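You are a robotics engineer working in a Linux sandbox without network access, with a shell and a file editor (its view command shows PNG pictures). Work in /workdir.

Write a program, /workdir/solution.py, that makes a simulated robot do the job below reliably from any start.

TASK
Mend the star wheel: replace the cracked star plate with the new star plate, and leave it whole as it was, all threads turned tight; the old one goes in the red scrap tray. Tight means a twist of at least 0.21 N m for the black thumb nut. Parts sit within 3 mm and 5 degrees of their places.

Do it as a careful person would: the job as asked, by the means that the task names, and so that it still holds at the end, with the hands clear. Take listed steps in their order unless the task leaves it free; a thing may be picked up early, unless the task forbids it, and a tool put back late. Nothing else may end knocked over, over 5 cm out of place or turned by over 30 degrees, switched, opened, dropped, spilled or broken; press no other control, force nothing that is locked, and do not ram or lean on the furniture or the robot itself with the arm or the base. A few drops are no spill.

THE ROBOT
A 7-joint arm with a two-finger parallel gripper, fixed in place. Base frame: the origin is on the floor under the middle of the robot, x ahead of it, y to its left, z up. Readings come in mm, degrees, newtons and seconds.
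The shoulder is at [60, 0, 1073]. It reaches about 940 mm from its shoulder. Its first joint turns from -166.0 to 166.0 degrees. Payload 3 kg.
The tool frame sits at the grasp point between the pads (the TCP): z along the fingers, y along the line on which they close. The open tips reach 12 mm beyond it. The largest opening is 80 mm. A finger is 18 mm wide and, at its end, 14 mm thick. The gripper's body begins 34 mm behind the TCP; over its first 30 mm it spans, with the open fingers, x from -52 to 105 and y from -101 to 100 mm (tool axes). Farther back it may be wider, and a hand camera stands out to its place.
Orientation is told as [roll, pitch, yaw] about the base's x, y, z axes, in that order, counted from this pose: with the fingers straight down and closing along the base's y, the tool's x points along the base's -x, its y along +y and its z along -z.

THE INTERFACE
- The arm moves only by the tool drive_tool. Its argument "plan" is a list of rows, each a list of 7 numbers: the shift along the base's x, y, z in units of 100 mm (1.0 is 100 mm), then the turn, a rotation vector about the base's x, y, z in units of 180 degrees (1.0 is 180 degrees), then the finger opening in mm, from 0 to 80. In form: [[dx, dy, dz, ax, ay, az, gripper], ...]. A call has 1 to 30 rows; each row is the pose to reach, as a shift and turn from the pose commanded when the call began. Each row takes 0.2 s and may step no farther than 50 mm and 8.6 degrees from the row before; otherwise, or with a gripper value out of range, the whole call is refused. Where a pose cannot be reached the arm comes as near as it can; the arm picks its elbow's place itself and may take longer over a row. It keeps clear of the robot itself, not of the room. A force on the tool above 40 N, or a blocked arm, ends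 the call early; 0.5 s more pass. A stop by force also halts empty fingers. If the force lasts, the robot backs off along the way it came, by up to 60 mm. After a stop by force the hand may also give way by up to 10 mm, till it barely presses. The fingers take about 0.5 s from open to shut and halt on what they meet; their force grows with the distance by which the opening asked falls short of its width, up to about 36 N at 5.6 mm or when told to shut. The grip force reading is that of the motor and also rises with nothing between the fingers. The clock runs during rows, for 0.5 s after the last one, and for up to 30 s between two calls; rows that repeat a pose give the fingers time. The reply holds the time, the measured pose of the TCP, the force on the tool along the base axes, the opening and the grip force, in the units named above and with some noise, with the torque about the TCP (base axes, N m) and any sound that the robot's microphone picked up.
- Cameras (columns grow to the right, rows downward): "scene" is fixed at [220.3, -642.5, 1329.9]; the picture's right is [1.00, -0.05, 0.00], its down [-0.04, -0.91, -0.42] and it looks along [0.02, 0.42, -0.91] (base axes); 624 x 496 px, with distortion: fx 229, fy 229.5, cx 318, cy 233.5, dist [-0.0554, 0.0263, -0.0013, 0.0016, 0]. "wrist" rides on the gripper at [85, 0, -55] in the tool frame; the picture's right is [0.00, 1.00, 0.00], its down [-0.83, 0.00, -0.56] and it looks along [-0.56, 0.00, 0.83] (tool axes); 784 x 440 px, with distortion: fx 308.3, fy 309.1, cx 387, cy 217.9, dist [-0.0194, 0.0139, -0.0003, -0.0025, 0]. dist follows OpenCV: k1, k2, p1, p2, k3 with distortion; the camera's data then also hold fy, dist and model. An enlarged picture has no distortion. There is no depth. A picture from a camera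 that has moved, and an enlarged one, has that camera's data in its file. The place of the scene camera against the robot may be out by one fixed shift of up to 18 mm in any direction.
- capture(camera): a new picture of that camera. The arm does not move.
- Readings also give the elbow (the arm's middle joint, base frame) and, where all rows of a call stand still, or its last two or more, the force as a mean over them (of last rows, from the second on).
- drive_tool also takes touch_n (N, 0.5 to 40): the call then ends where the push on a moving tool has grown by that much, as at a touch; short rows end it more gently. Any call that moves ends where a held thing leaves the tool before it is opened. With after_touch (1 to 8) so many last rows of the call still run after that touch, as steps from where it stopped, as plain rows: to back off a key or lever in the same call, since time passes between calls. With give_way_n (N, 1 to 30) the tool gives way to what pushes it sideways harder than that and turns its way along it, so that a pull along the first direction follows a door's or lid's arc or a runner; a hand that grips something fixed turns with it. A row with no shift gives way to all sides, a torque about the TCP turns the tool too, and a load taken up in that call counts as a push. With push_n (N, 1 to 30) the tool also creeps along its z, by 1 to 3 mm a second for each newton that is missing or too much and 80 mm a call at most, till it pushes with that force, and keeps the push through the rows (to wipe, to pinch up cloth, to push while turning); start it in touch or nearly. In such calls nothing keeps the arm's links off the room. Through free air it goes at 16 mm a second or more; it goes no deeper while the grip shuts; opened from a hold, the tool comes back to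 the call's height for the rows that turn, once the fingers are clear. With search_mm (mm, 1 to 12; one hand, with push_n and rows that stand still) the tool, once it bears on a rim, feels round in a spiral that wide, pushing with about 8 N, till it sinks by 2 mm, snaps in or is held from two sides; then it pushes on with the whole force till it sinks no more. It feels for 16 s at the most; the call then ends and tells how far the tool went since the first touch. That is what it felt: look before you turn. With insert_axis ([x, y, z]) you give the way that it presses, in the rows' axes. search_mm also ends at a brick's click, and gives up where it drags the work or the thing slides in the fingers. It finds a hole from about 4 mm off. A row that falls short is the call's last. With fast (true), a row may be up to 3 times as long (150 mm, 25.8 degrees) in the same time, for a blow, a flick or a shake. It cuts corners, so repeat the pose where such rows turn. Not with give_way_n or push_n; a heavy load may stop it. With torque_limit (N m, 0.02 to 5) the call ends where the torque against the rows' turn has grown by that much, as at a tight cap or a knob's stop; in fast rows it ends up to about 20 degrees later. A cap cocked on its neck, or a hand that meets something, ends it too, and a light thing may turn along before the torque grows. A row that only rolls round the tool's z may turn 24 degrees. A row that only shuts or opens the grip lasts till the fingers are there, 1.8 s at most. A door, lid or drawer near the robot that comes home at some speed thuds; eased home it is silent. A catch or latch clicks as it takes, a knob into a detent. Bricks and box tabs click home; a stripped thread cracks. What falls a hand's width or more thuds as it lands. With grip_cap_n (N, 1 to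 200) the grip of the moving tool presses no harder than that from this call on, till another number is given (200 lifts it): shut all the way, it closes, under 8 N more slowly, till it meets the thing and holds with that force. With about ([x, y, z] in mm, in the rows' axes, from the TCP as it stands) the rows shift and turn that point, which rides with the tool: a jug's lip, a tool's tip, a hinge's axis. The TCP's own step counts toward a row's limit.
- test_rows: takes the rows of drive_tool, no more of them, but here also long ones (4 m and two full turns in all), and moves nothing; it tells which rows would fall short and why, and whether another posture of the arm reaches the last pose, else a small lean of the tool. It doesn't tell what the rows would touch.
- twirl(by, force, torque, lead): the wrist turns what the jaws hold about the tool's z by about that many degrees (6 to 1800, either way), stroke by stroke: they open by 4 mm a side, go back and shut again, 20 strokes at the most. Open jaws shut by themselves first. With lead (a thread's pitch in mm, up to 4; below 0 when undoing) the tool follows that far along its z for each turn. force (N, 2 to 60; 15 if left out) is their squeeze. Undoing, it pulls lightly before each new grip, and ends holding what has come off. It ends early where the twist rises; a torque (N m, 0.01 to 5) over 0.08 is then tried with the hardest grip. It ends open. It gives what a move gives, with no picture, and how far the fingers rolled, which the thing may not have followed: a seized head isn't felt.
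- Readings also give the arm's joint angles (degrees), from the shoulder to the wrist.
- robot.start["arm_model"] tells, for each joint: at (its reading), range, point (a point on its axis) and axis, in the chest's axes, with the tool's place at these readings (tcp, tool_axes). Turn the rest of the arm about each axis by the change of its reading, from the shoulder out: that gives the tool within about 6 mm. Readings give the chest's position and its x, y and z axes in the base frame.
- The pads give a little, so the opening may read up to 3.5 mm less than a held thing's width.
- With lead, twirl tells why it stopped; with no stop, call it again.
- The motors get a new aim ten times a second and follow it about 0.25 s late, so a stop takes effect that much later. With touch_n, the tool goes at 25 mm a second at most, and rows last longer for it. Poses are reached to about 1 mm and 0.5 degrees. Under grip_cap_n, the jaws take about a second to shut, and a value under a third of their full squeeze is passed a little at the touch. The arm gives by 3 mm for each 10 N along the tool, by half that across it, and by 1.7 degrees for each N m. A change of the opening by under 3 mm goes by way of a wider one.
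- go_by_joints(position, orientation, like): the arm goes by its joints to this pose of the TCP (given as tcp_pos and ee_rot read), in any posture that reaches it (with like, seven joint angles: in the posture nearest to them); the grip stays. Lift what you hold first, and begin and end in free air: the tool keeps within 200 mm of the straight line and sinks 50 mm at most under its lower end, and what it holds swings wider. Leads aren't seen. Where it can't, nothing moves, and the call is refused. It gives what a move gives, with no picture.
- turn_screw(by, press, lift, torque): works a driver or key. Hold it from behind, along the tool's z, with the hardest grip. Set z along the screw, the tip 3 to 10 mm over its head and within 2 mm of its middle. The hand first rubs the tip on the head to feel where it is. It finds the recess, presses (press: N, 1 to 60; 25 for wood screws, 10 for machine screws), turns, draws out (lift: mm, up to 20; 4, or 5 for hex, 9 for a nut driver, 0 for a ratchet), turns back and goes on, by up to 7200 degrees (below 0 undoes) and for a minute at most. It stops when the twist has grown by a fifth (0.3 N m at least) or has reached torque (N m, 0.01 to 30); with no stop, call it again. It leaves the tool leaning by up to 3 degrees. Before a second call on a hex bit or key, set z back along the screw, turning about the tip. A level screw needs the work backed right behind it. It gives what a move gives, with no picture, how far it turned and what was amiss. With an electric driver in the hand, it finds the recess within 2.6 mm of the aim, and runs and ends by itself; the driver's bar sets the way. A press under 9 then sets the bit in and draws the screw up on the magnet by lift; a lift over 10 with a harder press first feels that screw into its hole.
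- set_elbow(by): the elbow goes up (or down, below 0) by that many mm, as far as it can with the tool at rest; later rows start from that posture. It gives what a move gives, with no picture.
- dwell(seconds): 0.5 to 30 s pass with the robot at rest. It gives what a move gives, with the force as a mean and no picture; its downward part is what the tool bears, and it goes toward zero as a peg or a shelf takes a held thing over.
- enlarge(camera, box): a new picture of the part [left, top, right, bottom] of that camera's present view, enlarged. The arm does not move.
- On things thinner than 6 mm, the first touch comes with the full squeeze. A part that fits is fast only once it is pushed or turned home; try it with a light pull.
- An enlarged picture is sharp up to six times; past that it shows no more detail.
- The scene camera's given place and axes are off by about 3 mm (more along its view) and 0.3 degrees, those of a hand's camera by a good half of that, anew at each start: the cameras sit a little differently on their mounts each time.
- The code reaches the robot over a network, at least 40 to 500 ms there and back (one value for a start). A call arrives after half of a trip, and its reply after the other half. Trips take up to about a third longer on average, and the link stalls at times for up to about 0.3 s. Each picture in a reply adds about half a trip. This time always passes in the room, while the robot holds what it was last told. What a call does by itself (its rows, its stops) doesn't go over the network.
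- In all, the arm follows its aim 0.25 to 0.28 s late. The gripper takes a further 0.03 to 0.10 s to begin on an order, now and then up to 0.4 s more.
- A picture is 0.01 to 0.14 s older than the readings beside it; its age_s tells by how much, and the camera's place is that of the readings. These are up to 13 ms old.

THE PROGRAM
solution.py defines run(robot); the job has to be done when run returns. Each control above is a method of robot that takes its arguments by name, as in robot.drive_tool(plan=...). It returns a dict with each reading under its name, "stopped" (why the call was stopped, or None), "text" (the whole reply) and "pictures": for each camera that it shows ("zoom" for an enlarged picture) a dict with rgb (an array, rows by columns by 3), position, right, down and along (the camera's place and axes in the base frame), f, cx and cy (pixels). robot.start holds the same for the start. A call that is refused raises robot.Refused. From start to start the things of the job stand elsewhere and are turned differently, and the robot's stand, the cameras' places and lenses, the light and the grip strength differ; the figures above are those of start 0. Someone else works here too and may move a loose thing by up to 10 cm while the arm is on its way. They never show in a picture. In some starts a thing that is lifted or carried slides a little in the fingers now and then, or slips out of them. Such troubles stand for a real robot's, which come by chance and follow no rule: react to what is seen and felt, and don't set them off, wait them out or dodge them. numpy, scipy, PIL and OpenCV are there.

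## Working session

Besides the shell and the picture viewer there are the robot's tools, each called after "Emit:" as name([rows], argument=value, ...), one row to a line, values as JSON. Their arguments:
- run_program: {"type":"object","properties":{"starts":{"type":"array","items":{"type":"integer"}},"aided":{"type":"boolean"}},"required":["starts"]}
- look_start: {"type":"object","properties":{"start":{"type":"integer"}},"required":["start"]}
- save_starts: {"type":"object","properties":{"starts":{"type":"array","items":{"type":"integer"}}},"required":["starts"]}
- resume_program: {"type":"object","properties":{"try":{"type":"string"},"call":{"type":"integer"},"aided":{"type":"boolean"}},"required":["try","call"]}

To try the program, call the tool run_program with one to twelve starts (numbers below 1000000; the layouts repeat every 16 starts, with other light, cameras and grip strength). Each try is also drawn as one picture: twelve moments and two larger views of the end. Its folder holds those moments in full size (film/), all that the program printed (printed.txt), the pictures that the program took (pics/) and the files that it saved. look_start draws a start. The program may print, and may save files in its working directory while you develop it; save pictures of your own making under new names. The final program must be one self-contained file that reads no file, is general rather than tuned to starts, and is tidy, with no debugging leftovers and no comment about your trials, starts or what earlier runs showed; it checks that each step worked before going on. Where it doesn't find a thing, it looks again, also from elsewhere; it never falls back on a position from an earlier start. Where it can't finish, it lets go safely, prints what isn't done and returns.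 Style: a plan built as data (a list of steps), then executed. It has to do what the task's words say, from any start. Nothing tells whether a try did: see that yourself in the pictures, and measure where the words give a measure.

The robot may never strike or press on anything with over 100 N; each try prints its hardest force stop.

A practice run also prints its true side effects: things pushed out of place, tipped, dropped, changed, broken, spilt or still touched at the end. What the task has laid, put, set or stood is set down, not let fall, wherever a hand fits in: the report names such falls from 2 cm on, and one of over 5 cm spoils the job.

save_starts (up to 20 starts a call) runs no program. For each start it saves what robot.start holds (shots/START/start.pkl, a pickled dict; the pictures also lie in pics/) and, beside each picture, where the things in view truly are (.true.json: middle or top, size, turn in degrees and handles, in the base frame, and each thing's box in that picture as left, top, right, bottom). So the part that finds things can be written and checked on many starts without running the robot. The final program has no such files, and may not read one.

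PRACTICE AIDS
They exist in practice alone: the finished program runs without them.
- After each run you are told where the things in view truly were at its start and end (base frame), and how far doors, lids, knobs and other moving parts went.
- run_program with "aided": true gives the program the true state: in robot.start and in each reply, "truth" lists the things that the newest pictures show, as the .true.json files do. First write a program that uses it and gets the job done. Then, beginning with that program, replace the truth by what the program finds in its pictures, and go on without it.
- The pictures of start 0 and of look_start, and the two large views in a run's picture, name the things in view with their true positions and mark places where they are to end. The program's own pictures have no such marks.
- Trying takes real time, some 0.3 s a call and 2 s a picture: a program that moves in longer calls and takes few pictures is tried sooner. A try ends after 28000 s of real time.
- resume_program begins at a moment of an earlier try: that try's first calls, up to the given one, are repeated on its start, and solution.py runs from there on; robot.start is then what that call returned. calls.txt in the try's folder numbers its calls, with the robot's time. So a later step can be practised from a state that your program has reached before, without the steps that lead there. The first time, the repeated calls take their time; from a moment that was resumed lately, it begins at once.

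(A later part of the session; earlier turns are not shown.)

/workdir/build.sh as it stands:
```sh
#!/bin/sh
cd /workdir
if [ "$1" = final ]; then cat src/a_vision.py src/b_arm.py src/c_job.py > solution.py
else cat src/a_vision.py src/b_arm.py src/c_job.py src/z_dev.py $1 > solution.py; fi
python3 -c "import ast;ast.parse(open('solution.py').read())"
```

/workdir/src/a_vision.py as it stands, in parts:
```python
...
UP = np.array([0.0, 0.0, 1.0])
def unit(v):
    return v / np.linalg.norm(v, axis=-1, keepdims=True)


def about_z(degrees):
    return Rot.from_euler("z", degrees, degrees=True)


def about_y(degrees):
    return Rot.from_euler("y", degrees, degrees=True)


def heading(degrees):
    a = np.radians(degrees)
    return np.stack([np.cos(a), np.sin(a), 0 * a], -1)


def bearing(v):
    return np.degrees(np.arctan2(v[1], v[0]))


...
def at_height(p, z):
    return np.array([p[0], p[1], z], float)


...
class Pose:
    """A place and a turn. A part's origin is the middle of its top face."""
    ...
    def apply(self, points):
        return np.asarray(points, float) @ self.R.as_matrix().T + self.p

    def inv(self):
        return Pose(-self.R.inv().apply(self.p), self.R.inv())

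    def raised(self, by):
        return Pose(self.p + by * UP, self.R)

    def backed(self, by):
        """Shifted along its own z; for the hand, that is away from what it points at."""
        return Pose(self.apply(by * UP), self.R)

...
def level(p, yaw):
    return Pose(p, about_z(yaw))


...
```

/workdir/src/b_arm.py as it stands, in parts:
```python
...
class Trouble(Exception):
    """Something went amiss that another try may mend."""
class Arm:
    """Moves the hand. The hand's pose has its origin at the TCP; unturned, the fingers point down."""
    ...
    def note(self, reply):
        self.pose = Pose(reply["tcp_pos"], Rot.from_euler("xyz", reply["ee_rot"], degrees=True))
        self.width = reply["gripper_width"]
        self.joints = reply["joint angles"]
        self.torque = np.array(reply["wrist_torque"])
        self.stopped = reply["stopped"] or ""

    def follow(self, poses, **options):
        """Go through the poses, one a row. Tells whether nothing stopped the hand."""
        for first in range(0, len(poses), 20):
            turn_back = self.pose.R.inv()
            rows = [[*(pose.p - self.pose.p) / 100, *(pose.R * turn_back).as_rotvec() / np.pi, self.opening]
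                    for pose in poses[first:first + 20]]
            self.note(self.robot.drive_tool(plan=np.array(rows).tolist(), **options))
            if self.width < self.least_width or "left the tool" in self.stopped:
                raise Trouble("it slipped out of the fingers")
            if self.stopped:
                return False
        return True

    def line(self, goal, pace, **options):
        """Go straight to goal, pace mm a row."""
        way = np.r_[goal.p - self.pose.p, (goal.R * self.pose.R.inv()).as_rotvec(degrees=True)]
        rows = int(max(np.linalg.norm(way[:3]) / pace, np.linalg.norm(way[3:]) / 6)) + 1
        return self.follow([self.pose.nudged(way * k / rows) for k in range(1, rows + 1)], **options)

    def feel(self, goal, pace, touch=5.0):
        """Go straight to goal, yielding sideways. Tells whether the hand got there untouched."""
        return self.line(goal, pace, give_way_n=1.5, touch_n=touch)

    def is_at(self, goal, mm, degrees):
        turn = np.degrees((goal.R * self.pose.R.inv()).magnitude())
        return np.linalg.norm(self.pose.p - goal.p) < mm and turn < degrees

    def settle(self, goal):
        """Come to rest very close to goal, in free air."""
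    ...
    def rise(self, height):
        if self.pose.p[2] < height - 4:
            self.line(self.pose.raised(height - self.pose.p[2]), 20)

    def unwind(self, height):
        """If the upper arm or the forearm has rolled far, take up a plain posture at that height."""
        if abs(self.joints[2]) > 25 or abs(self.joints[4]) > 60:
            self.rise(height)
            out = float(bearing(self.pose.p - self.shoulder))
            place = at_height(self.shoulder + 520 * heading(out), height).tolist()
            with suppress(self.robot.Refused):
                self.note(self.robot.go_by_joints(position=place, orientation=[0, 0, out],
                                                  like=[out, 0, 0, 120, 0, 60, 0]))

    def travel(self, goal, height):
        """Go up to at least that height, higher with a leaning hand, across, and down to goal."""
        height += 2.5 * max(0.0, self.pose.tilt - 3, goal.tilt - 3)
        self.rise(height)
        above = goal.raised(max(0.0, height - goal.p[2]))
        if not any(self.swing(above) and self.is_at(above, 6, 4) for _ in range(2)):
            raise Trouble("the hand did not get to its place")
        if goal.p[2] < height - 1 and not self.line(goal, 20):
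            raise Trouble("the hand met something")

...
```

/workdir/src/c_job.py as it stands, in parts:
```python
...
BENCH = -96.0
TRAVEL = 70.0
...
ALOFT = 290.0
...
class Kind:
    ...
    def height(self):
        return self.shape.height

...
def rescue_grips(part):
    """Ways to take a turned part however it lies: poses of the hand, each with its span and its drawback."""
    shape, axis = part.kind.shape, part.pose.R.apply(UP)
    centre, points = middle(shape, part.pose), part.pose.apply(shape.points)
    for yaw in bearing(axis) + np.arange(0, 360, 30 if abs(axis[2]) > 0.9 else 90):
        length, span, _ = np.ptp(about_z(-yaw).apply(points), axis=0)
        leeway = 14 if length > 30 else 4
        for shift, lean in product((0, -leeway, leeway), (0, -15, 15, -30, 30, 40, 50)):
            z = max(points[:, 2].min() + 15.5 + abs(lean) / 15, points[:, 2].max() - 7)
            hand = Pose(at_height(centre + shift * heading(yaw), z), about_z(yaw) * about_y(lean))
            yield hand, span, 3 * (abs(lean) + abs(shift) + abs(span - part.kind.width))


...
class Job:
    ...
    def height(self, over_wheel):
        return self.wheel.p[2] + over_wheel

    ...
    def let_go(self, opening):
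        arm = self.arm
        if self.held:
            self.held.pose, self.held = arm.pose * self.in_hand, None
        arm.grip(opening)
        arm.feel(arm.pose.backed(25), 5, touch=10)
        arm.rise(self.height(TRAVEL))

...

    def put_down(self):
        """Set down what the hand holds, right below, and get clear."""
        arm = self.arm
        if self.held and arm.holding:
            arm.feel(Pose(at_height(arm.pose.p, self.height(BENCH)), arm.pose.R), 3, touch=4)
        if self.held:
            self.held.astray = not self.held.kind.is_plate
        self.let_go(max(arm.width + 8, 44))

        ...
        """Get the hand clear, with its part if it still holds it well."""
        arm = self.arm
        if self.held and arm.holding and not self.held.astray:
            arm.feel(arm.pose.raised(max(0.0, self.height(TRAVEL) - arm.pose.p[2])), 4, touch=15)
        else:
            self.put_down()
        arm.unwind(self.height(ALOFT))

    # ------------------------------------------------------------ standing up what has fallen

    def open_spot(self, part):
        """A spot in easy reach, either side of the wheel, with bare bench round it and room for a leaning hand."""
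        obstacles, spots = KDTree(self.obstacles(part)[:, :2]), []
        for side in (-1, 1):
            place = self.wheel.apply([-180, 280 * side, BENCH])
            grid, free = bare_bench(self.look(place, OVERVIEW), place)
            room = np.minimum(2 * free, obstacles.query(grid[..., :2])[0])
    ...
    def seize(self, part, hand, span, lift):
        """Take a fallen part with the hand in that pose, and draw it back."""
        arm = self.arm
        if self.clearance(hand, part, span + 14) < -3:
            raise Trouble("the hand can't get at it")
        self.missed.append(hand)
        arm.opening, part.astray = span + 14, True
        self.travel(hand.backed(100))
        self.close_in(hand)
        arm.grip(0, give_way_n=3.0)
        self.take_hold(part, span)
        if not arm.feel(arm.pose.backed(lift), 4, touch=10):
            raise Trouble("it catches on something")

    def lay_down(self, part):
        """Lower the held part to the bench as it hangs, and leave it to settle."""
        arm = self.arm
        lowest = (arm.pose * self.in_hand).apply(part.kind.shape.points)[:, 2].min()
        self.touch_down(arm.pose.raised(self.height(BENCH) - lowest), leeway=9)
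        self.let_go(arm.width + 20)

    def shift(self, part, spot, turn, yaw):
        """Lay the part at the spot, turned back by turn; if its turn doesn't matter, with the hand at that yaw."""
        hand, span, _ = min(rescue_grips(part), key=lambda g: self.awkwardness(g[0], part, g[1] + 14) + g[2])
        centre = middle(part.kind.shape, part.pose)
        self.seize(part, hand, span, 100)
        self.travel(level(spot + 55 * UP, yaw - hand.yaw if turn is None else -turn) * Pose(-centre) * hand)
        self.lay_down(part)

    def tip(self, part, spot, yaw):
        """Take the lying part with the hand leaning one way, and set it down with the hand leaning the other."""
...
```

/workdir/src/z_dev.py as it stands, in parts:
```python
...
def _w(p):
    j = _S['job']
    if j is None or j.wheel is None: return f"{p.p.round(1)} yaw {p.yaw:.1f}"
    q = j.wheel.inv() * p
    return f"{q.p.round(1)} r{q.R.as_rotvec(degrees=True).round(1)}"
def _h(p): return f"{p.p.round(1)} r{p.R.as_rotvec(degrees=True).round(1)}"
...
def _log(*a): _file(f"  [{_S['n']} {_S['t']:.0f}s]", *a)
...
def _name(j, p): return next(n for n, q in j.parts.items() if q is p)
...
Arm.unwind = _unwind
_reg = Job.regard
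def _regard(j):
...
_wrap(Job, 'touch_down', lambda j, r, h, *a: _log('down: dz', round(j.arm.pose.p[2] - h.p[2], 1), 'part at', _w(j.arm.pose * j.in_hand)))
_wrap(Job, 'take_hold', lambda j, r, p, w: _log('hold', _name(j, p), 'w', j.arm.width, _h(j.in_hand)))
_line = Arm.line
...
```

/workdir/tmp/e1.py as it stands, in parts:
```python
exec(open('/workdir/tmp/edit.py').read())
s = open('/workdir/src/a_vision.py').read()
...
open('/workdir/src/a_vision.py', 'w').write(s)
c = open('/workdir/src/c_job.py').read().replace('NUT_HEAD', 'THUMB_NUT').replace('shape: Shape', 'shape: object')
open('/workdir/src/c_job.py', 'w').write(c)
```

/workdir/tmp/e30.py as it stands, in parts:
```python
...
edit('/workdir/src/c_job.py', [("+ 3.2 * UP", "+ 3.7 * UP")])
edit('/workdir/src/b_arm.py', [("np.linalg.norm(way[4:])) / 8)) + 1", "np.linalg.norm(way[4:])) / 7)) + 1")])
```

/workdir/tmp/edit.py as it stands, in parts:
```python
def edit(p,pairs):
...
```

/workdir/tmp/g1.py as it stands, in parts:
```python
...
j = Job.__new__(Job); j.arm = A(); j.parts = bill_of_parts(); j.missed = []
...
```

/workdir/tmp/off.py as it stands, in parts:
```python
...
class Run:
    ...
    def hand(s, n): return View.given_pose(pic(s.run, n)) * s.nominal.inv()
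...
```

View /workdir/runs/033_start3209/film.png

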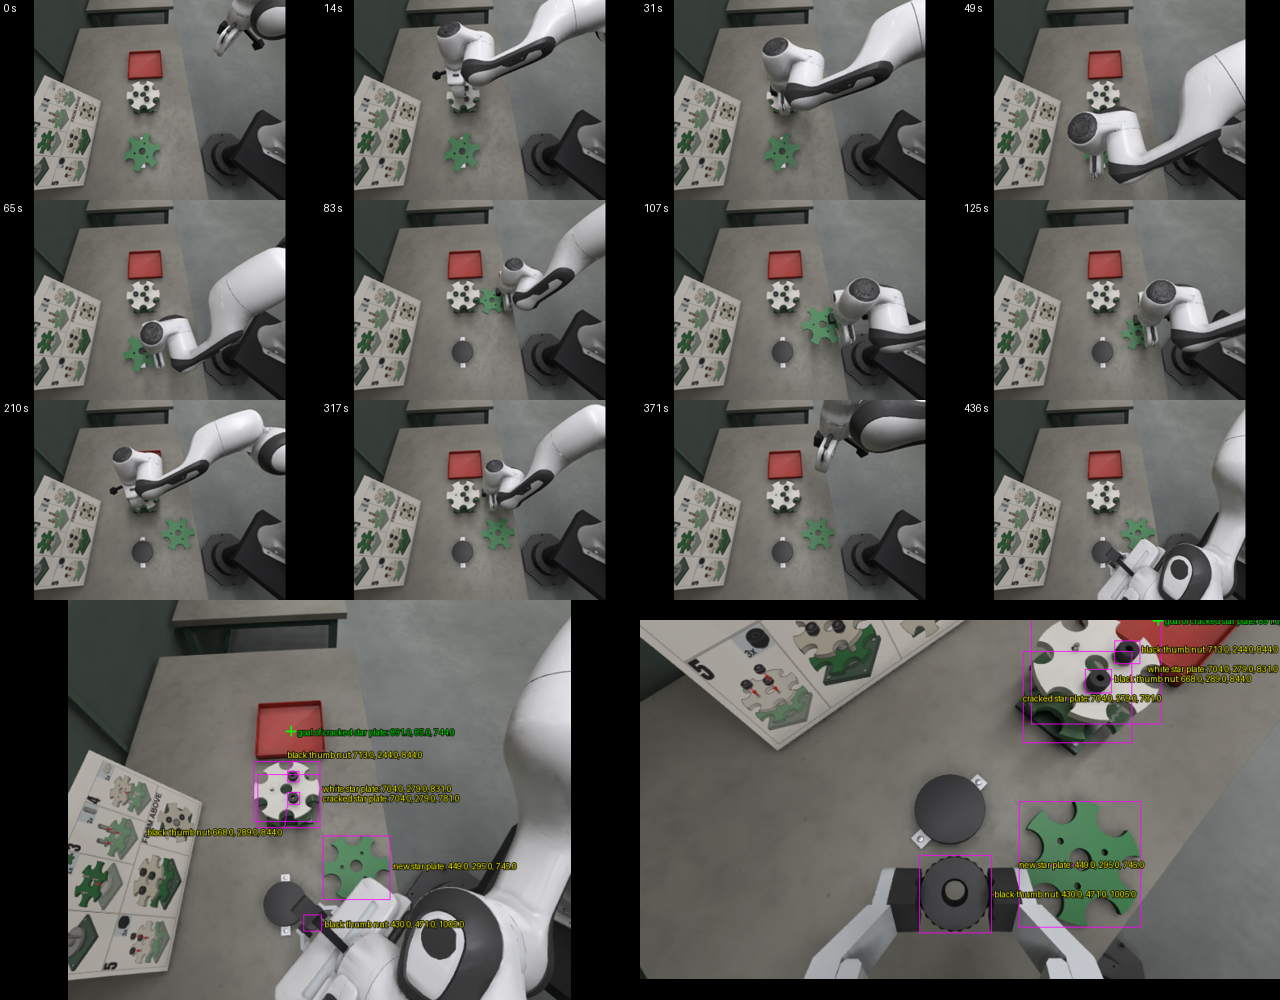

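```bash
cd /workdir; cat > tmp/e32.py <<'EOF'
exec(open('/workdir/tmp/edit.py').read())
edit('/workdir/src/b_arm.py', [
(('    def follow(self', '    def line(self'),
'''    def follow(self, poses, **options):
        """Go through the poses, one a row. Tells whether the hand got through, neither stopped nor falling short."""
        for first in range(0, len(poses), 20):
            stretch, turn_back = poses[max(0, first - 1):first + 20], self.pose.R.inv()
            rows = [[*(pose.p - self.pose.p) / 100, *(pose.R * turn_back).as_rotvec() / np.pi, self.opening]
                    for pose in stretch]
            self.note(self.robot.drive_tool(plan=np.array(rows).tolist(), **options))
            if self.width < self.least_width or "left the tool" in self.stopped:
                raise Trouble("it slipped out of the fingers")
            if self.stopped or not self.is_at(stretch[-1], 30, 8):
                return False
        return True

'''),
(('    def unwind(self', '    def travel(self'),
'''    def leap(self, goal, like):
        """Go up to goal's height and on to it by the joints, in the posture nearest to like, if the arm can."""
        self.rise(goal.p[2])
        orientation = goal.R.as_euler("xyz", degrees=True).tolist()
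        with suppress(self.robot.Refused):
            self.note(self.robot.go_by_joints(position=goal.p.tolist(), orientation=orientation, like=like))

    def unwind(self, height):
        """If the upper arm or the forearm has rolled far, take up a plain posture at that height."""
        out = float(bearing(self.pose.p - self.shoulder))
        if abs(self.joints[2]) > 25 or abs(self.joints[4]) > 60:
            self.leap(level(at_height(self.shoulder + 520 * heading(out), height), out), [out, 0, 0, 120, 0, 60, 0])

    def roll_over(self, goal, height):
        """If the fingers are to point far outward, turn the forearm over for it, at that height over goal."""
        out = float(bearing(goal.p - self.shoulder))
        if goal.R.apply(-UP) @ heading(out) > 0.55:
            self.leap(Pose(at_height(goal.p, height), goal.R), [out, 0, 0, 140, -150, 30, 0])

'''),
])
edit('/workdir/src/c_job.py', [
('''        for shift, lean in product((0, -leeway, leeway), (0, -15, 15, -30, 30, 40, 50)):''',
 '''        for shift, lean in [*product((0, -leeway, leeway), (0, -15, 15, -30, 30, 40, 50)), (-10, -30)]:'''),
(('    def put_down(self)', '    # ------------------------------------------------------------ standing'),
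'''    def lift(self):
        """Feel the held part up to the travelling height. Tells whether it got there."""
        return self.arm.feel(self.arm.pose.raised(max(0.0, self.height(TRAVEL) - self.arm.pose.p[2])), 4, touch=15)

    def put_down(self):
        """Set down what the hand holds, at its berth or else right below, and get clear."""
        arm, part = self.arm, self.held
        if part and arm.holding:
            if part.berth is not None and self.lift():
                arm.unwind(self.height(ALOFT))
                self.travel(level(at_height(part.berth, self.height(TRAVEL)), self.wheel.yaw) * Pose(-self.in_hand.p))
            arm.feel(Pose(at_height(arm.pose.p, self.height(BENCH)), arm.pose.R), 3, touch=4)
        if part:
            part.astray = not part.kind.is_plate
        self.let_go(max(arm.width + 8, 44))

    def recover(self):
        """Get the hand clear, with its part if it still holds it well."""
        if self.held and self.arm.holding and not self.held.astray:
            self.lift()
        else:
            self.put_down()
        self.arm.unwind(self.height(ALOFT))

'''),
('''        self.travel(hand.backed(100))
''', '''        arm.roll_over(hand.backed(100), self.height(ALOFT))
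        self.travel(hand.backed(100))
'''),
('''        self.let_go(arm.width + 20)
''', '''        self.let_go(arm.width + 20)
        arm.unwind(self.height(ALOFT))
'''),
('''        self.lay_down(part)
        arm.unwind(self.height(ALOFT))
''', '''        self.lay_down(part)
'''),
('''        self.seize(part, hand, span, 100)
''', '''        self.seize(part, hand, span, 100)
        self.arm.unwind(self.height(ALOFT))
'''),
])
edit('/workdir/src/z_dev.py', [
('''_reg = Job.regard''', '''_lp = Arm.leap
def _leap(a, g, like):
    q = a.joints; _lp(a, g, like); _log('leap', np.round(like), '->', a.joints, 'OK' if a.is_at(g, 6, 4) else 'REFUSED')
Arm.leap = _leap
_fo = Arm.follow
def _follow(a, poses, **k):
    r = _fo(a, poses, **k)
    if not r and not a.stopped: _log('FELL SHORT at', _w(a.pose), 'for', _w(poses[-1]), a.joints)
    return r
Arm.follow = _follow
_reg = Job.regard'''),
("_log('hold', _name(j, p), 'w', j.arm.width, _h(j.in_hand))", "_log('hold', _name(j, p), 'w', j.arm.width, _h(j.in_hand), j.arm.joints if p.astray else '')"),
])
EOF
python3 tmp/e32.py; python3 tmp/g1.py | head -8
cat > tmp/tuck2.py <<'EOF'


# dev: push a nut under the wheel's overhang with the shut fingers, then fetch it again
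def tuck(j, u, v):
    a, p = j.arm, j.parts['nut 1']
    u, v = float(u), float(v)
    goal = j.wheel.apply([u, v, BENCH + 17.5]); start = at_height(p.pose.p, goal[2])
    way = unit(goal - start); R = about_z(bearing(way)) * about_y(-30)
    a.opening = 8.0
    j.travel(Pose(start - 40 * way, R).raised(30)); a.settle(Pose(start - 40 * way, R))
    a.feel(Pose(goal - 26 * way, R), 3, touch=8)
    a.feel(Pose(goal - 60 * way, R), 5, touch=8)
    a.rise(j.height(TRAVEL + 60)); a.opening = 44.0
    a.unwind(j.height(ALOFT))
PLAN = PLAN[:3] + [(Job.lay_aside, 'nut 1')]
for uv in [('-84', '-8'), ('-93', '-14'), ('-89', '12'), ('-100', '0')]: PLAN += [(tuck, *uv), (Job.lay_aside, 'nut 1')]
TRIES = 3
EOF
./build.sh tmp/tuck2.py
```

```text
nut, upright
180   0.7(y 165 l 50)   4.0(y-165 l 50)   4.1(y-165 l 50)   1.0(y  15 l-30)   2.2(y -15 l-30)   2.2(y  15 l-30)   2.2(y -15 l-30)   6.2(y -15 l-15)
165                     4.5(y 165 l 50)   4.1(y 165 l 50)   1.9(y -15 l-30)   2.2(y -15 l-30)   2.2(y -15 l-30)   2.2(y -15 l-30)   8.1(y -15 l-15)
150                                                         1.1(y -15 l-30)   2.2(y -15 l-30)   2.2(y -15 l-30)   6.5(y -15 l-15)   8.9(y -15 l-15)
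135                                                                                             2.2(y -15 l-30)   2.2(y -15 l-30)   9.9(y -45 l-15)
120                                                         3.8(y  75 l 50)   4.0(y  75 l 50)   6.6(y 105 l 50)   6.6(y  75 l 50)   6.2(y -45 l-15)
90   0.7(y  75 l 50)   4.1(y  75 l 50)   4.1(y  75 l 50)   4.4(y  75 l 50)   4.4(y  45 l 50)   6.5(y  45 l 50)   6.7(y -75 l-15)   9.0(y -75 l-15)
240                                                         1.0(y  75 l-30)   2.2(y  75 l-30)   2.2(y  75 l-30)   1.5(y  15 l-30)   6.2(y  45 l-15)
```

Emit:
run_program(starts=[3215,3214,3200,3209,3202], aided=true)

```text
start 3215: the program ran to its end; ended at 406 s after 164 calls; force stops 0; side effects: star nut is still touched; picture: runs/034_start3215/film.png
truly, at the start (base frame, mm): new star plate middle [240.0, 622.0, 763.0], turned -33.0 degrees; white star plate middle [421.0, 421.0, 831.0], turned -45.0 degrees; black thumb nut middle [447.0, 447.0, 844.0], turned -45.0 degrees; black thumb nut middle [385.0, 430.0, 844.0], turned -45.0 degrees; black thumb nut middle [430.0, 385.0, 844.0], turned -45.0 degrees; cracked star plate middle [421.0, 421.0, 781.0], turned -45.0 degrees; red scrap tray top [608.0, 226.0, 744.0], turned -45.0 degrees; scrap tray middle [608.0, 226.0, 754.0], turned -45.0 degrees
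truly, at the end (base frame, mm): new star plate middle [240.0, 622.0, 763.0], turned -33.0 degrees; white star plate middle [421.0, 421.0, 831.0], turned -45.0 degrees; black thumb nut middle [419.0, 281.0, 1053.0], turned -9.0 degrees; black thumb nut middle [385.0, 430.0, 844.0], turned -45.0 degrees; black thumb nut middle [430.0, 385.0, 844.0], turned -45.0 degrees; cracked star plate middle [421.0, 421.0, 781.0], turned -45.0 degrees; red scrap tray top [608.0, 226.0, 744.0], turned -45.0 degrees; scrap tray middle [608.0, 226.0, 754.0], turned -45.0 degrees
lay aside nut 1: the hand did not get to its place
lay aside nut 1: the hand did not get to its place
lay aside nut 1: the hand did not get to its place
put down: the hand did not get to its place
put down: the hand did not get to its place
put down: the hand did not get to its place
Not done: lay aside nut 1; tuck -93 -14; lay aside nut 1; tuck -89 12; lay aside nut 1; tuck -100 0; lay aside nut 1

start 3214: the program ran to its end; ended at 426 s after 193 calls; force stops 0; side effects: none; picture: runs/034_start3214/film.png
truly, at the start (base frame, mm): new star plate middle [810.0, 320.0, 763.0], turned -78.0 degrees; spacer middle [832.0, 50.0, 806.0], turned -90.0 degrees; spacer middle [776.0, 82.0, 806.0], turned -90.0 degrees; spacer middle [776.0, 18.0, 806.0], turned -90.0 degrees; white star plate middle [795.0, 50.0, 831.0], turned -90.0 degrees; black thumb nut middle [832.0, 50.0, 844.0], turned -90.0 degrees; black thumb nut middle [776.0, 82.0, 844.0], turned -90.0 degrees; black thumb nut middle [776.0, 18.0, 844.0], turned -90.0 degrees; cracked star plate middle [795.0, 50.0, 781.0], turned -90.0 degrees; red scrap tray top [790.0, -220.0, 744.0], turned -90.0 degrees
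truly, at the end (base frame, mm): new star plate middle [810.0, 320.0, 763.0], turned -78.0 degrees; spacer middle [776.0, 82.0, 806.0], turned -90.0 degrees; spacer middle [776.0, 18.0, 806.0], turned -90.0 degrees; white star plate middle [795.0, 50.0, 831.0], turned -90.0 degrees; black thumb nut middle [709.0, 34.0, 748.0], turned -77.0 degrees; black thumb nut middle [776.0, 82.0, 844.0], turned -90.0 degrees; black thumb nut middle [776.0, 18.0, 844.0], turned -90.0 degrees; cracked star plate middle [795.0, 50.0, 781.0], turned -90.0 degrees; red scrap tray top [791.0, -221.0, 744.0], turned -90.0 degrees
lay aside nut 1: it slipped out of the fingers
lay aside nut 1: the hand met something
lay aside nut 1: the hand can't get at it
lay aside nut 1: the hand can't get at it
Not done: lay aside nut 1; tuck -93 -14; lay aside nut 1; tuck -89 12; lay aside nut 1; tuck -100 0; lay aside nut 1

start 3200: the program ran to its end; ended at 414 s after 164 calls; force stops 0; side effects: star nut is still touched; picture: runs/034_start3200/film.png
truly, at the start (base frame, mm): new star plate middle [693.0, -382.0, 763.0], turned -123.0 degrees; spacer middle [501.0, -526.0, 806.0], turned -135.0 degrees; white star plate middle [491.0, -562.0, 831.0], turned -135.0 degrees; black thumb nut middle [518.0, -588.0, 844.0], turned -135.0 degrees; black thumb nut middle [501.0, -526.0, 844.0], turned -135.0 degrees; black thumb nut middle [456.0, -572.0, 844.0], turned -135.0 degrees; cracked star plate middle [491.0, -562.0, 781.0], turned -135.0 degrees; red scrap tray top [297.0, -750.0, 744.0], turned -135.0 degrees
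truly, at the end (base frame, mm): new star plate middle [693.0, -382.0, 763.0], turned -123.0 degrees; white star plate middle [491.0, -562.0, 831.0], turned -135.0 degrees; black thumb nut middle [476.0, -379.0, 1094.0], turned -114.0 degrees; black thumb nut middle [501.0, -526.0, 844.0], turned -135.0 degrees; black thumb nut middle [456.0, -572.0, 844.0], turned -135.0 degrees; cracked star plate middle [491.0, -562.0, 781.0], turned -135.0 degrees; red scrap tray top [297.0, -750.0, 744.0], turned -135.0 degrees
lay aside nut 1: the hand did not get to its place
lay aside nut 1: the hand did not get to its place
lay aside nut 1: the hand did not get to its place
put down: the hand did not get to its place
put down: the hand did not get to its place
put down: the hand did not get to its place
Not done: lay aside nut 1; tuck -93 -14; lay aside nut 1; tuck -89 12; lay aside nut 1; tuck -100 0; lay aside nut 1

start 3209: the program ran to its end; ended at 1057 s after 539 calls; force stops 0; side effects: none; picture: runs/034_start3209/film.png
truly, at the start (base frame, mm): new star plate middle [523.0, 481.0, 763.0], turned -33.0 degrees; spacer middle [730.0, 306.0, 806.0], turned -45.0 degrees; spacer middle [668.0, 289.0, 806.0], turned -45.0 degrees; spacer middle [713.0, 244.0, 806.0], turned -45.0 degrees; white star plate middle [704.0, 279.0, 831.0], turned -45.0 degrees; black thumb nut middle [730.0, 306.0, 844.0], turned -45.0 degrees; black thumb nut middle [668.0, 289.0, 844.0], turned -45.0 degrees; black thumb nut middle [713.0, 244.0, 844.0], turned -45.0 degrees; cracked star plate middle [704.0, 279.0, 781.0], turned -45.0 degrees; red scrap tray top [891.0, 85.0, 744.0], turned -45.0 degrees
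truly, at the end (base frame, mm): new star plate middle [523.0, 481.0, 763.0], turned -33.0 degrees; spacer middle [730.0, 306.0, 806.0], turned -45.0 degrees; spacer middle [668.0, 289.0, 806.0], turned -45.0 degrees; spacer middle [713.0, 244.0, 806.0], turned -45.0 degrees; white star plate middle [704.0, 279.0, 831.0], turned -45.0 degrees; black thumb nut middle [605.0, 168.0, 748.0], turned -141.0 degrees; black thumb nut middle [668.0, 289.0, 844.0], turned -45.0 degrees; black thumb nut middle [713.0, 244.0, 844.0], turned -45.0 degrees; cracked star plate middle [704.0, 279.0, 781.0], turned -45.0 degrees; red scrap tray top [891.0, 85.0, 744.0], turned -45.0 degrees; scrap tray middle [891.0, 85.0, 754.0], turned -45.0 degrees
lay aside nut 1: the hand met something
lay aside nut 1: the fingers did not get round it
lay aside nut 1: the hand met something
The wheel is mended.

start 3202: the program ran to its end; ended at 1058 s after 550 calls; force stops 0; side effects: star nut is still touched; picture: runs/034_start3202/film.png
truly, at the start (base frame, mm): new star plate middle [382.0, 764.0, 763.0], turned -33.0 degrees; spacer middle [572.0, 526.0, 806.0], turned -45.0 degrees; white star plate middle [562.0, 562.0, 831.0], turned -45.0 degrees; black thumb nut middle [588.0, 588.0, 844.0], turned -45.0 degrees; black thumb nut middle [526.0, 572.0, 844.0], turned -45.0 degrees; black thumb nut middle [572.0, 526.0, 844.0], turned -45.0 degrees; cracked star plate middle [562.0, 562.0, 781.0], turned -45.0 degrees; red scrap tray top [750.0, 368.0, 744.0], turned -45.0 degrees
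truly, at the end (base frame, mm): new star plate middle [382.0, 764.0, 763.0], turned -33.0 degrees; spacer middle [588.0, 588.0, 806.0], turned -45.0 degrees; white star plate middle [562.0, 562.0, 831.0], turned -45.0 degrees; black thumb nut middle [403.0, 473.0, 1065.0], turned 149.0 degrees; black thumb nut middle [526.0, 572.0, 844.0], turned -45.0 degrees; black thumb nut middle [572.0, 526.0, 844.0], turned -45.0 degrees; cracked star plate middle [562.0, 562.0, 781.0], turned -45.0 degrees; red scrap tray top [750.0, 368.0, 744.0], turned -45.0 degrees
lay aside nut 1: it slipped out of the fingers
lay aside nut 1: it slipped out of the fingers
lay aside nut 1: the fingers did not get round it
lay aside nut 1: the hand did not get to its place
lay aside nut 1: the hand did not get to its place
lay aside nut 1: the hand did not get to its place
put down: the hand did not get to its place
put down: the hand did not get to its place
put down: the hand did not get to its place
Not done: lay aside nut 1; tuck -100 0; lay aside nut 1
```

```bash
cd /workdir; for s in 3215 3200 3214; do echo "#### $s"; sed -n '/== tuck/,$p' runs/034_start$s/log.txt | grep -v "not needed" | cut -c1-215 | head -32; done
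```

```text
#### 3215
== tuck -84 -8
  [86 285s] FELL SHORT at [-144.5   -8.9  235.6] r[  0.  -30.9   0.4] for [-144.9   -7.8  290. ] r[ -0.1 -30.2   0.5] [67.7, -15.0, -11.3, 132.7, 164.2, -32.4, -158.4]
  [87 289s] leap [ 50.   0.   0. 120.   0.  60.   0.] -> [43.9, -6.9, 5.7, 118.2, 0.6, 68.7, -0.7] OK
  [87 289s] unwind [47.2, -6.3, 8.5, 140.9, 163.8, -16.2, -155.1] [43.9, -6.9, 5.7, 118.2, 0.6, 68.7, -0.7]
  [87 289s] done; cpu 0.0 new[15, 270, -68] spacer[37, 0, -10] spacer[-19, 32, -10] spacer[-19, -32, -10] white[1, 0, 0] nut[-149, -8, -80] nut[-19, 32, 16] nut[-19, -32, 16] cracked[1, 0, -50] tray[-5, -270, -68]
== lay_aside nut 1
  [90 293s] confirm nut 1 NO 0.00 [-149.2   -8.6  -80. ] r[0.  0.  0.1] off [0.2 0.  0. ] | true nut[-84, -8, -80] nut[-19, 32, 16] nut[-19, -32, 16]
  [99 302s] examine nut 1 close [-149.   -8.  -88.] top share 0.57 [] | true [([-83.6, -7.7, -88.4], 0), ([-18.6, 31.9, 7.6], 0), ([-18.6, -31.8, 7.6], 0)]
  [108 313s] examine nut 1 far [-149.   -8.  -96.] top share 0.94 [([-83.6, -8.2, -88.1], 0, -45), ([-119.8, -233.6, -73.4], 47, 175), ([-38.8, 50.9, -87.9], 47, 33)] | true [([-83.6, -7.7, -88.4], 0), ([-18.6, 31.9
  [117 332s] examine nut 1 close [-84.  -8. -88.] top share 0.92 [([-84.1, -8.2, -87.2], 0, -45)] | true [([-83.6, -7.7, -88.4], 0), ([-18.6, 31.9, 7.6], 0), ([-18.6, -31.8, 7.6], 0)]
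  [123 345s] spot [-157. -580.  -96.]
  [123 345s] seize [-88.   -7.1 -76.4] r[-70.2   9.2 150.6] tilt 50 span 27 clear 4.7
  [125 352s] leap [  53.    0.    0.  140. -150.   30.    0.] -> [0.8, -45.7, 40.2, 142.4, -143.0, -27.6, -11.1] OK
  [133 368s] hold nut 1 w 26.0 [-0.  -0.1 -4.9] r[-64.  -17.7 137.4] [7.3, 33.6, 39.0, 145.7, -152.3, 50.2, -27.8]
  [136 378s] leap [ 53.   0.   0. 120.   0.  60.   0.] -> [1.0, -46.1, 39.1, 143.1, -141.1, -28.0, -13.8] REFUSED
  [136 378s] unwind [4.7, 10.8, 50.0, 160.1, -144.3, 42.8, -18.4] [1.0, -46.1, 39.1, 143.1, -141.1, -28.0, -13.8]
  [137 381s] FELL SHORT at [ -81.8 -146.2  254.1] r[-53.3  28.8 113.2] for [-154.1 -577.4  187.5] r[-15.8  48.3  34. ] [-52.1, -46.1, 78.8, 119.6, -164.2, -32.7, 40.6]
  [138 382s] FELL SHORT at [ -80.6 -154.5  252.2] r[-52.7  29.  111.7] for [-154.1 -577.4  187.5] r[-15.8  48.3  34. ] [-54.2, -46.5, 79.5, 119.0, -163.5, -32.9, 40.8]
PRINT lay aside nut 1: the hand did not get to its place
  [140 384s] leap [ 32.   0.   0. 120.   0.  60.   0.] -> [-52.5, -45.9, 77.6, 119.5, -163.7, -32.8, 40.3] REFUSED
  [140 384s] unwind [-54.2, -46.5, 79.5, 119.0, -163.5, -32.9, 40.8] [-52.5, -45.9, 77.6, 119.5, -163.7, -32.8, 40.3]
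  [141 388s] FELL SHORT at [ -96.3 -108.1  239.3] r[  52.1    6.7 -161.7] for [-149.9   -8.5  188.8] r[-0. -0.  0.] [44.9, -6.4, -20.7, 126.6, -147.9, -32.9, -54.9]
  [142 390s] FELL SHORT at [ -98.2 -103.8  237.5] r[  49.2    8.1 -156.9] for [-149.9   -8.5  188.8] r[0. 0. 0.] [94.3, -11.4, -64.0, 123.9, -163.9, -32.6, -44.5]
PRINT lay aside nut 1: the hand did not get to its place
  [144 392s] FELL SHORT at [ -98.2 -103.8  238.4] r[  49.2    8.1 -156.9] for [ -98.2 -103.8  290. ] r[  49.1    8.2 -156.9] [94.1, -11.4, -63.7, 123.8, -163.9, -32.8, -44.3]
  [144 392s] leap [ 37.   0.   0. 120.   0.  60.   0.] -> [94.1, -11.4, -63.7, 123.8, -163.9, -32.8, -44.3] REFUSED
  [144 392s] unwind [94.3, -11.4, -64.0, 123.9, -163.8, -32.6, -44.5] [94.1, -11.4, -63.7, 123.8, -163.9, -32.8, -44.3]
  [145 393s] FELL SHORT at [ -98.7 -103.6  236.9] r[  49.2    8.3 -156.5] for [-149.9   -8.5  149.8] r[0. 0. 0.] [94.6, -11.5, -64.4, 124.1, -163.6, -32.7, -45.3]
  [146 394s] FELL SHORT at [ -98.5 -102.5  235.3] r[  48.9    8.6 -155.7] for [-149.9   -8.5  149.8] r[0. 0. 0.] [96.0, -11.4, -66.1, 124.1, -162.6, -32.8, -47.1]
PRINT lay aside nut 1: the hand did not get to its place
  [146 394s] done; cpu 12.7 new[15, 270, -68] spacer[-19, 32, -10] white[1, 0, 0] nut[-84, -8, -80] nut[-19, 32, 16] nut[-19, -32, 16] cracked[1, 0, -50]
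== put_down
#### 3200
== tuck -84 -8
  [87 292s] done; cpu 0.0 new[15, 270, -68] spacer[37, 1, -10] spacer[-19, 32, -10] spacer[-18, -32, -10] white[0, 0, 0] nut[-148, -9, -80] nut[-19, 32, 16] nut[-18, -32, 16] cracked[0, 0, -50] tray[-5, -270, -68]
== lay_aside nut 1
  [92 298s] confirm nut 1 NO 0.00 [-149.4   -9.4  -80. ] r[ 0.  0. -0.] off [-0.7  0.5  0. ] | true nut[-83, -8, -80] nut[-19, 32, 16] nut[-18, -32, 16]
  [101 308s] examine nut 1 close [-148.   -9.  -88.] top share 0.58 [] | true [([-83.1, -7.9, -87.8], 0), ([-18.7, 32.4, 8.2], 0), ([-18.1, -32.0, 8.2], 0)]
  [110 319s] examine nut 1 far [-148.   -9.  -96.] top share 0.91 [([-82.9, -7.8, -87.6], 0, 45), ([-113.9, -254.2, -85.7], 47, 170), ([-123.5, -233.5, -67.8], 47, 180)] | true [([-83.1, -7.9, -87.8], 0), ([-18.7, 3
  [119 340s] examine nut 1 close [-83.  -8. -88.] top share 0.88 [([-82.8, -7.9, -87.6], 0, 45)] | true [([-83.1, -7.9, -87.8], 0), ([-18.7, 32.4, 8.2], 0), ([-18.1, -32.0, 8.2], 0)]
  [125 353s] spot [-163.  489.  -96.]
  [125 353s] seize [-86.7  -6.8 -76.8] r[-70.2   9.3 150.6] tilt 50 span 27 clear 4.4
  [127 360s] leap [ -53.    0.    0.  140. -150.   30.    0.] -> [-133.5, -19.9, 64.8, 122.8, -123.6, -23.0, -46.7] OK
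  [133 374s] hold nut 1 w 26.4 [ 0.5 -0.5 -4.8] r[  51.5  -30.  -111.2] [-94.0, 49.5, 37.0, 114.8, -156.4, 30.6, -46.8]
  [136 385s] leap [-53.   0.   0. 120.   0.  60.   0.] -> [-138.0, -24.7, 66.3, 124.9, -112.4, -26.3, -55.9] REFUSED
  [136 385s] unwind [-100.4, 31.5, 42.9, 132.9, -156.0, 30.5, -38.6] [-138.0, -24.7, 66.3, 124.9, -112.4, -26.3, -55.9]
  [137 388s] FELL SHORT at [-116.2  183.2  251.1] r[-64.4  17.  138.1] for [-165.3  492.5  187.8] r[-54.4  27.5 116.7] [-145.5, -43.7, 97.7, 98.6, -162.4, -32.9, 35.1]
  [138 389s] FELL SHORT at [-116.7  187.1  250.6] r[-64.8  16.6 137.2] for [-165.3  492.5  187.8] r[-54.4  27.5 116.7] [-144.9, -44.5, 97.2, 98.7, -161.9, -32.8, 36.0]
PRINT lay aside nut 1: the hand did not get to its place
  [140 391s] FELL SHORT at [-116.9  187.1  252.9] r[-64.8  16.6 137.2] for [-116.7  187.1  290. ] r[-64.8  16.6 137.2] [-144.9, -44.4, 97.0, 98.5, -161.9, -33.0, 35.9]
  [140 391s] leap [-36.   0.   0. 120.   0.  60.   0.] -> [-144.9, -44.4, 97.0, 98.5, -161.9, -33.0, 35.9] REFUSED
  [140 391s] unwind [-144.9, -44.5, 97.2, 98.7, -161.9, -32.8, 36.0] [-144.9, -44.4, 97.0, 98.5, -161.9, -33.0, 35.9]
  [141 394s] FELL SHORT at [-119.6  149.9  240.9] r[  60.5    5.1 -160.2] for [-150.4   -7.9  188.5] r[-0. -0. -0.] [-163.6, -19.6, 106.5, 111.8, -120.9, -32.7, -56.9]
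  [142 396s] FELL SHORT at [-123.   129.2  233.1] r[-53.1   6.4 157.7] for [-150.4   -7.9  188.5] r[0. 0. 0.] [-163.6, -23.9, 113.4, 101.9, -159.2, -32.6, 4.1]
PRINT lay aside nut 1: the hand did not get to its place
  [144 398s] FELL SHORT at [-124.   129.3  241.6] r[-53.2   6.2 157.5] for [-123.   129.2  290. ] r[-53.1   6.3 157.6] [-164.1, -22.3, 115.1, 101.1, -163.1, -33.1, 7.5]
  [144 398s] leap [-41.   0.   0. 120.   0.  60.   0.] -> [-164.1, -22.3, 115.1, 101.1, -163.1, -33.1, 7.5] REFUSED
  [144 398s] unwind [-163.6, -23.8, 113.4, 101.9, -159.1, -32.5, 4.1] [-164.1, -22.3, 115.1, 101.1, -163.1, -33.1, 7.5]
  [145 399s] FELL SHORT at [-126.4  125.1  238.4] r[-54.3   3.5 163. ] for [-150.4   -7.9  155.8] r[-0. -0. -0.] [-163.7, -22.0, 110.7, 104.0, -150.6, -33.0, -10.9]
  [146 400s] FELL SHORT at [-128.   123.2  235.6] r[-55.1   2.4 165.6] for [-150.4   -7.9  155.8] r[-0. -0. -0.] [-163.9, -21.5, 109.4, 105.6, -145.7, -32.8, -19.2]
PRINT lay aside nut 1: the hand did not get to its place
  [146 400s] done; cpu 12.4 new[15, 270, -68] spacer[-19, 32, -10] white[0, 0, 0] nut[-83, -8, -80] nut[-19, 32, 16] nut[-18, -32, 16] cracked[0, 0, -50]
== put_down
  [148 402s] FELL SHORT at [-130.   124.5  252.3] r[-56.    2.3 165.3] for [-128.2  123.2  290. ] r[-55.1   2.4 165.6] [-163.7, -18.5, 111.6, 104.0, -153.6, -33.0, -11.9]
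  [148 402s] leap [-42.   0.   0. 120.   0.  60.   0.] -> [-163.7, -18.5, 111.6, 104.0, -153.6, -33.0, -11.9] REFUSED
#### 3214
== tuck -84 -8
  [114 304s] drive_tool at [-94.8 -42.9 -79. ] r[ 19.6 -26.4  70.3] F [-0.8, -0.7, -0.2] T [0.04, 0.01, 0.0] w 8.3  stopped in row 17: TOUCH 
  [116 308s] done; cpu 0.0 new[15, 270, -68] spacer[-19, -32, -10] white[0, 0, 0] nut[-111, -99, -80] nut[-19, 32, 16] nut[-19, -32, 16] cracked[0, 0, -50] tray[-5, -270, -68]
== lay_aside nut 1
  [121 316s] confirm nut 1 NO 0.00 [-109.7 -100.3  -80. ] r[ 0.  0. 30.] off [ 1.2 -0.8  0. ] | true nut[-86, -16, -80] nut[-19, 32, 16] nut[-19, -32, 16]
  [130 323s] examine nut 1 close [-111.  -99.  -88.] top share 0.42 [] | true [([-86.0, -16.2, -87.8], 0), ([-19.1, 31.9, 8.2], 0), ([-19.0, -32.1, 8.2], 0)]
  [139 333s] examine nut 1 far [-111.  -99.  -96.] top share 0.98 [([-86.9, -16.5, -86.6], 0, 0), ([-56.1, -21.5, -74.6], 47, 60), ([-73.4, 27.2, -41.7], 47, 19)] | true [([-86.0, -16.2, -87.8], 0), ([-19.1, 31.9, 8
  [148 350s] examine nut 1 close [-87. -17. -87.] top share 0.93 [([-86.8, -16.4, -86.9], 0, 0)] | true [([-86.0, -16.2, -87.8], 0), ([-19.1, 31.9, 8.2], 0), ([-19.0, -32.1, 8.2], 0)]
  [154 363s] spot [-188.  152.  -96.]
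  [154 363s] seize [-86.8 -16.4 -76.1] r[  76.     0.  -163.1] tilt 50 span 27 clear 5.0
  [156 369s] leap [   3.    0.    0.  140. -150.   30.    0.] -> [-88.1, -10.3, 81.5, 113.9, -144.6, -20.3, -30.3] OK
  [158 372s] FELL SHORT at [-163.5  -15.4  162.8] r[  76.1    0.1 -163.1] for [-163.4  -16.5  -11.8] r[  76.     0.  -163.1] [-163.4, -7.0, 164.7, 122.6, -164.8, -0.6, -12.8]
PRINT lay aside nut 1: the hand met something
  [162 383s] leap [  4.   0.   0. 120.   0.  60.   0.] -> [1.5, -6.6, 2.2, 118.0, 0.3, 68.7, -0.3] OK
  [162 383s] unwind [-159.5, -2.3, 159.5, 126.5, -157.4, -1.4, -21.9] [1.5, -6.6, 2.2, 118.0, 0.3, 68.7, -0.3]
  [171 391s] examine nut 1 close [-87. -16. -87.] top share 0.93 [([-86.2, -16.4, -87.1], 0, 0)] | true [([-86.0, -16.2, -87.8], 0), ([-19.1, 31.9, 8.2], 0), ([-19.0, -32.1, 8.2], 0)]
  [174 396s] confirm nut 1 OK 0.94 [-86.4 -16.4 -79.1] r[0.  0.  0.1] off [-0.2 -0.   0. ] | true nut[-86, -16, -80] nut[-19, 32, 16] nut[-19, -32, 16]
  [180 405s] spot [-188.  152.  -96.]
  [180 405s] seize [-96.4 -16.4 -77.6] r[  0.  -30.    0.1] tilt 30 span 27 clear -4.1
PRINT lay aside nut 1: the hand can't get at it
  [185 413s] confirm nut 1 OK 0.87 [-86.5 -16.4 -79.1] r[0.  0.  0.1] off [-0.   0.1  0. ] | true nut[-86, -16, -80] nut[-19, 32, 16] nut[-19, -32, 16]
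  [191 422s] spot [-188.  152.  -96.]
  [191 422s] seize [-96.5 -16.4 -77.6] r[  0.  -30.    0.1] tilt 30 span 27 clear -4.1
PRINT lay aside nut 1: the hand can't get at it
  [191 422s] done; cpu 13.4 new[15, 270, -68] spacer[-19, 32, -10] spacer[-19, -32, -10] white[0, 0, 0] nut[-86, -16, -80] nut[-19, 32, 16] nut[-19, -32, 16] cracked[0, 0, -50]
== put_down
  [193 426s] done; cpu 0.0 new[15, 270, -68] spacer[-19, 32, -10] spacer[-19, -32, -10] white[0, 0, 0] nut[-86, -16, -80] nut[-19, 32, 16] nut[-19, -32, 16] cracked[0, 0, -50]
PRINT Not done: lay aside nut 1; tuck -93 -14; lay aside nut 1; tuck -89 12; lay aside nut 1; tuck -100 0; lay aside nut 1
```

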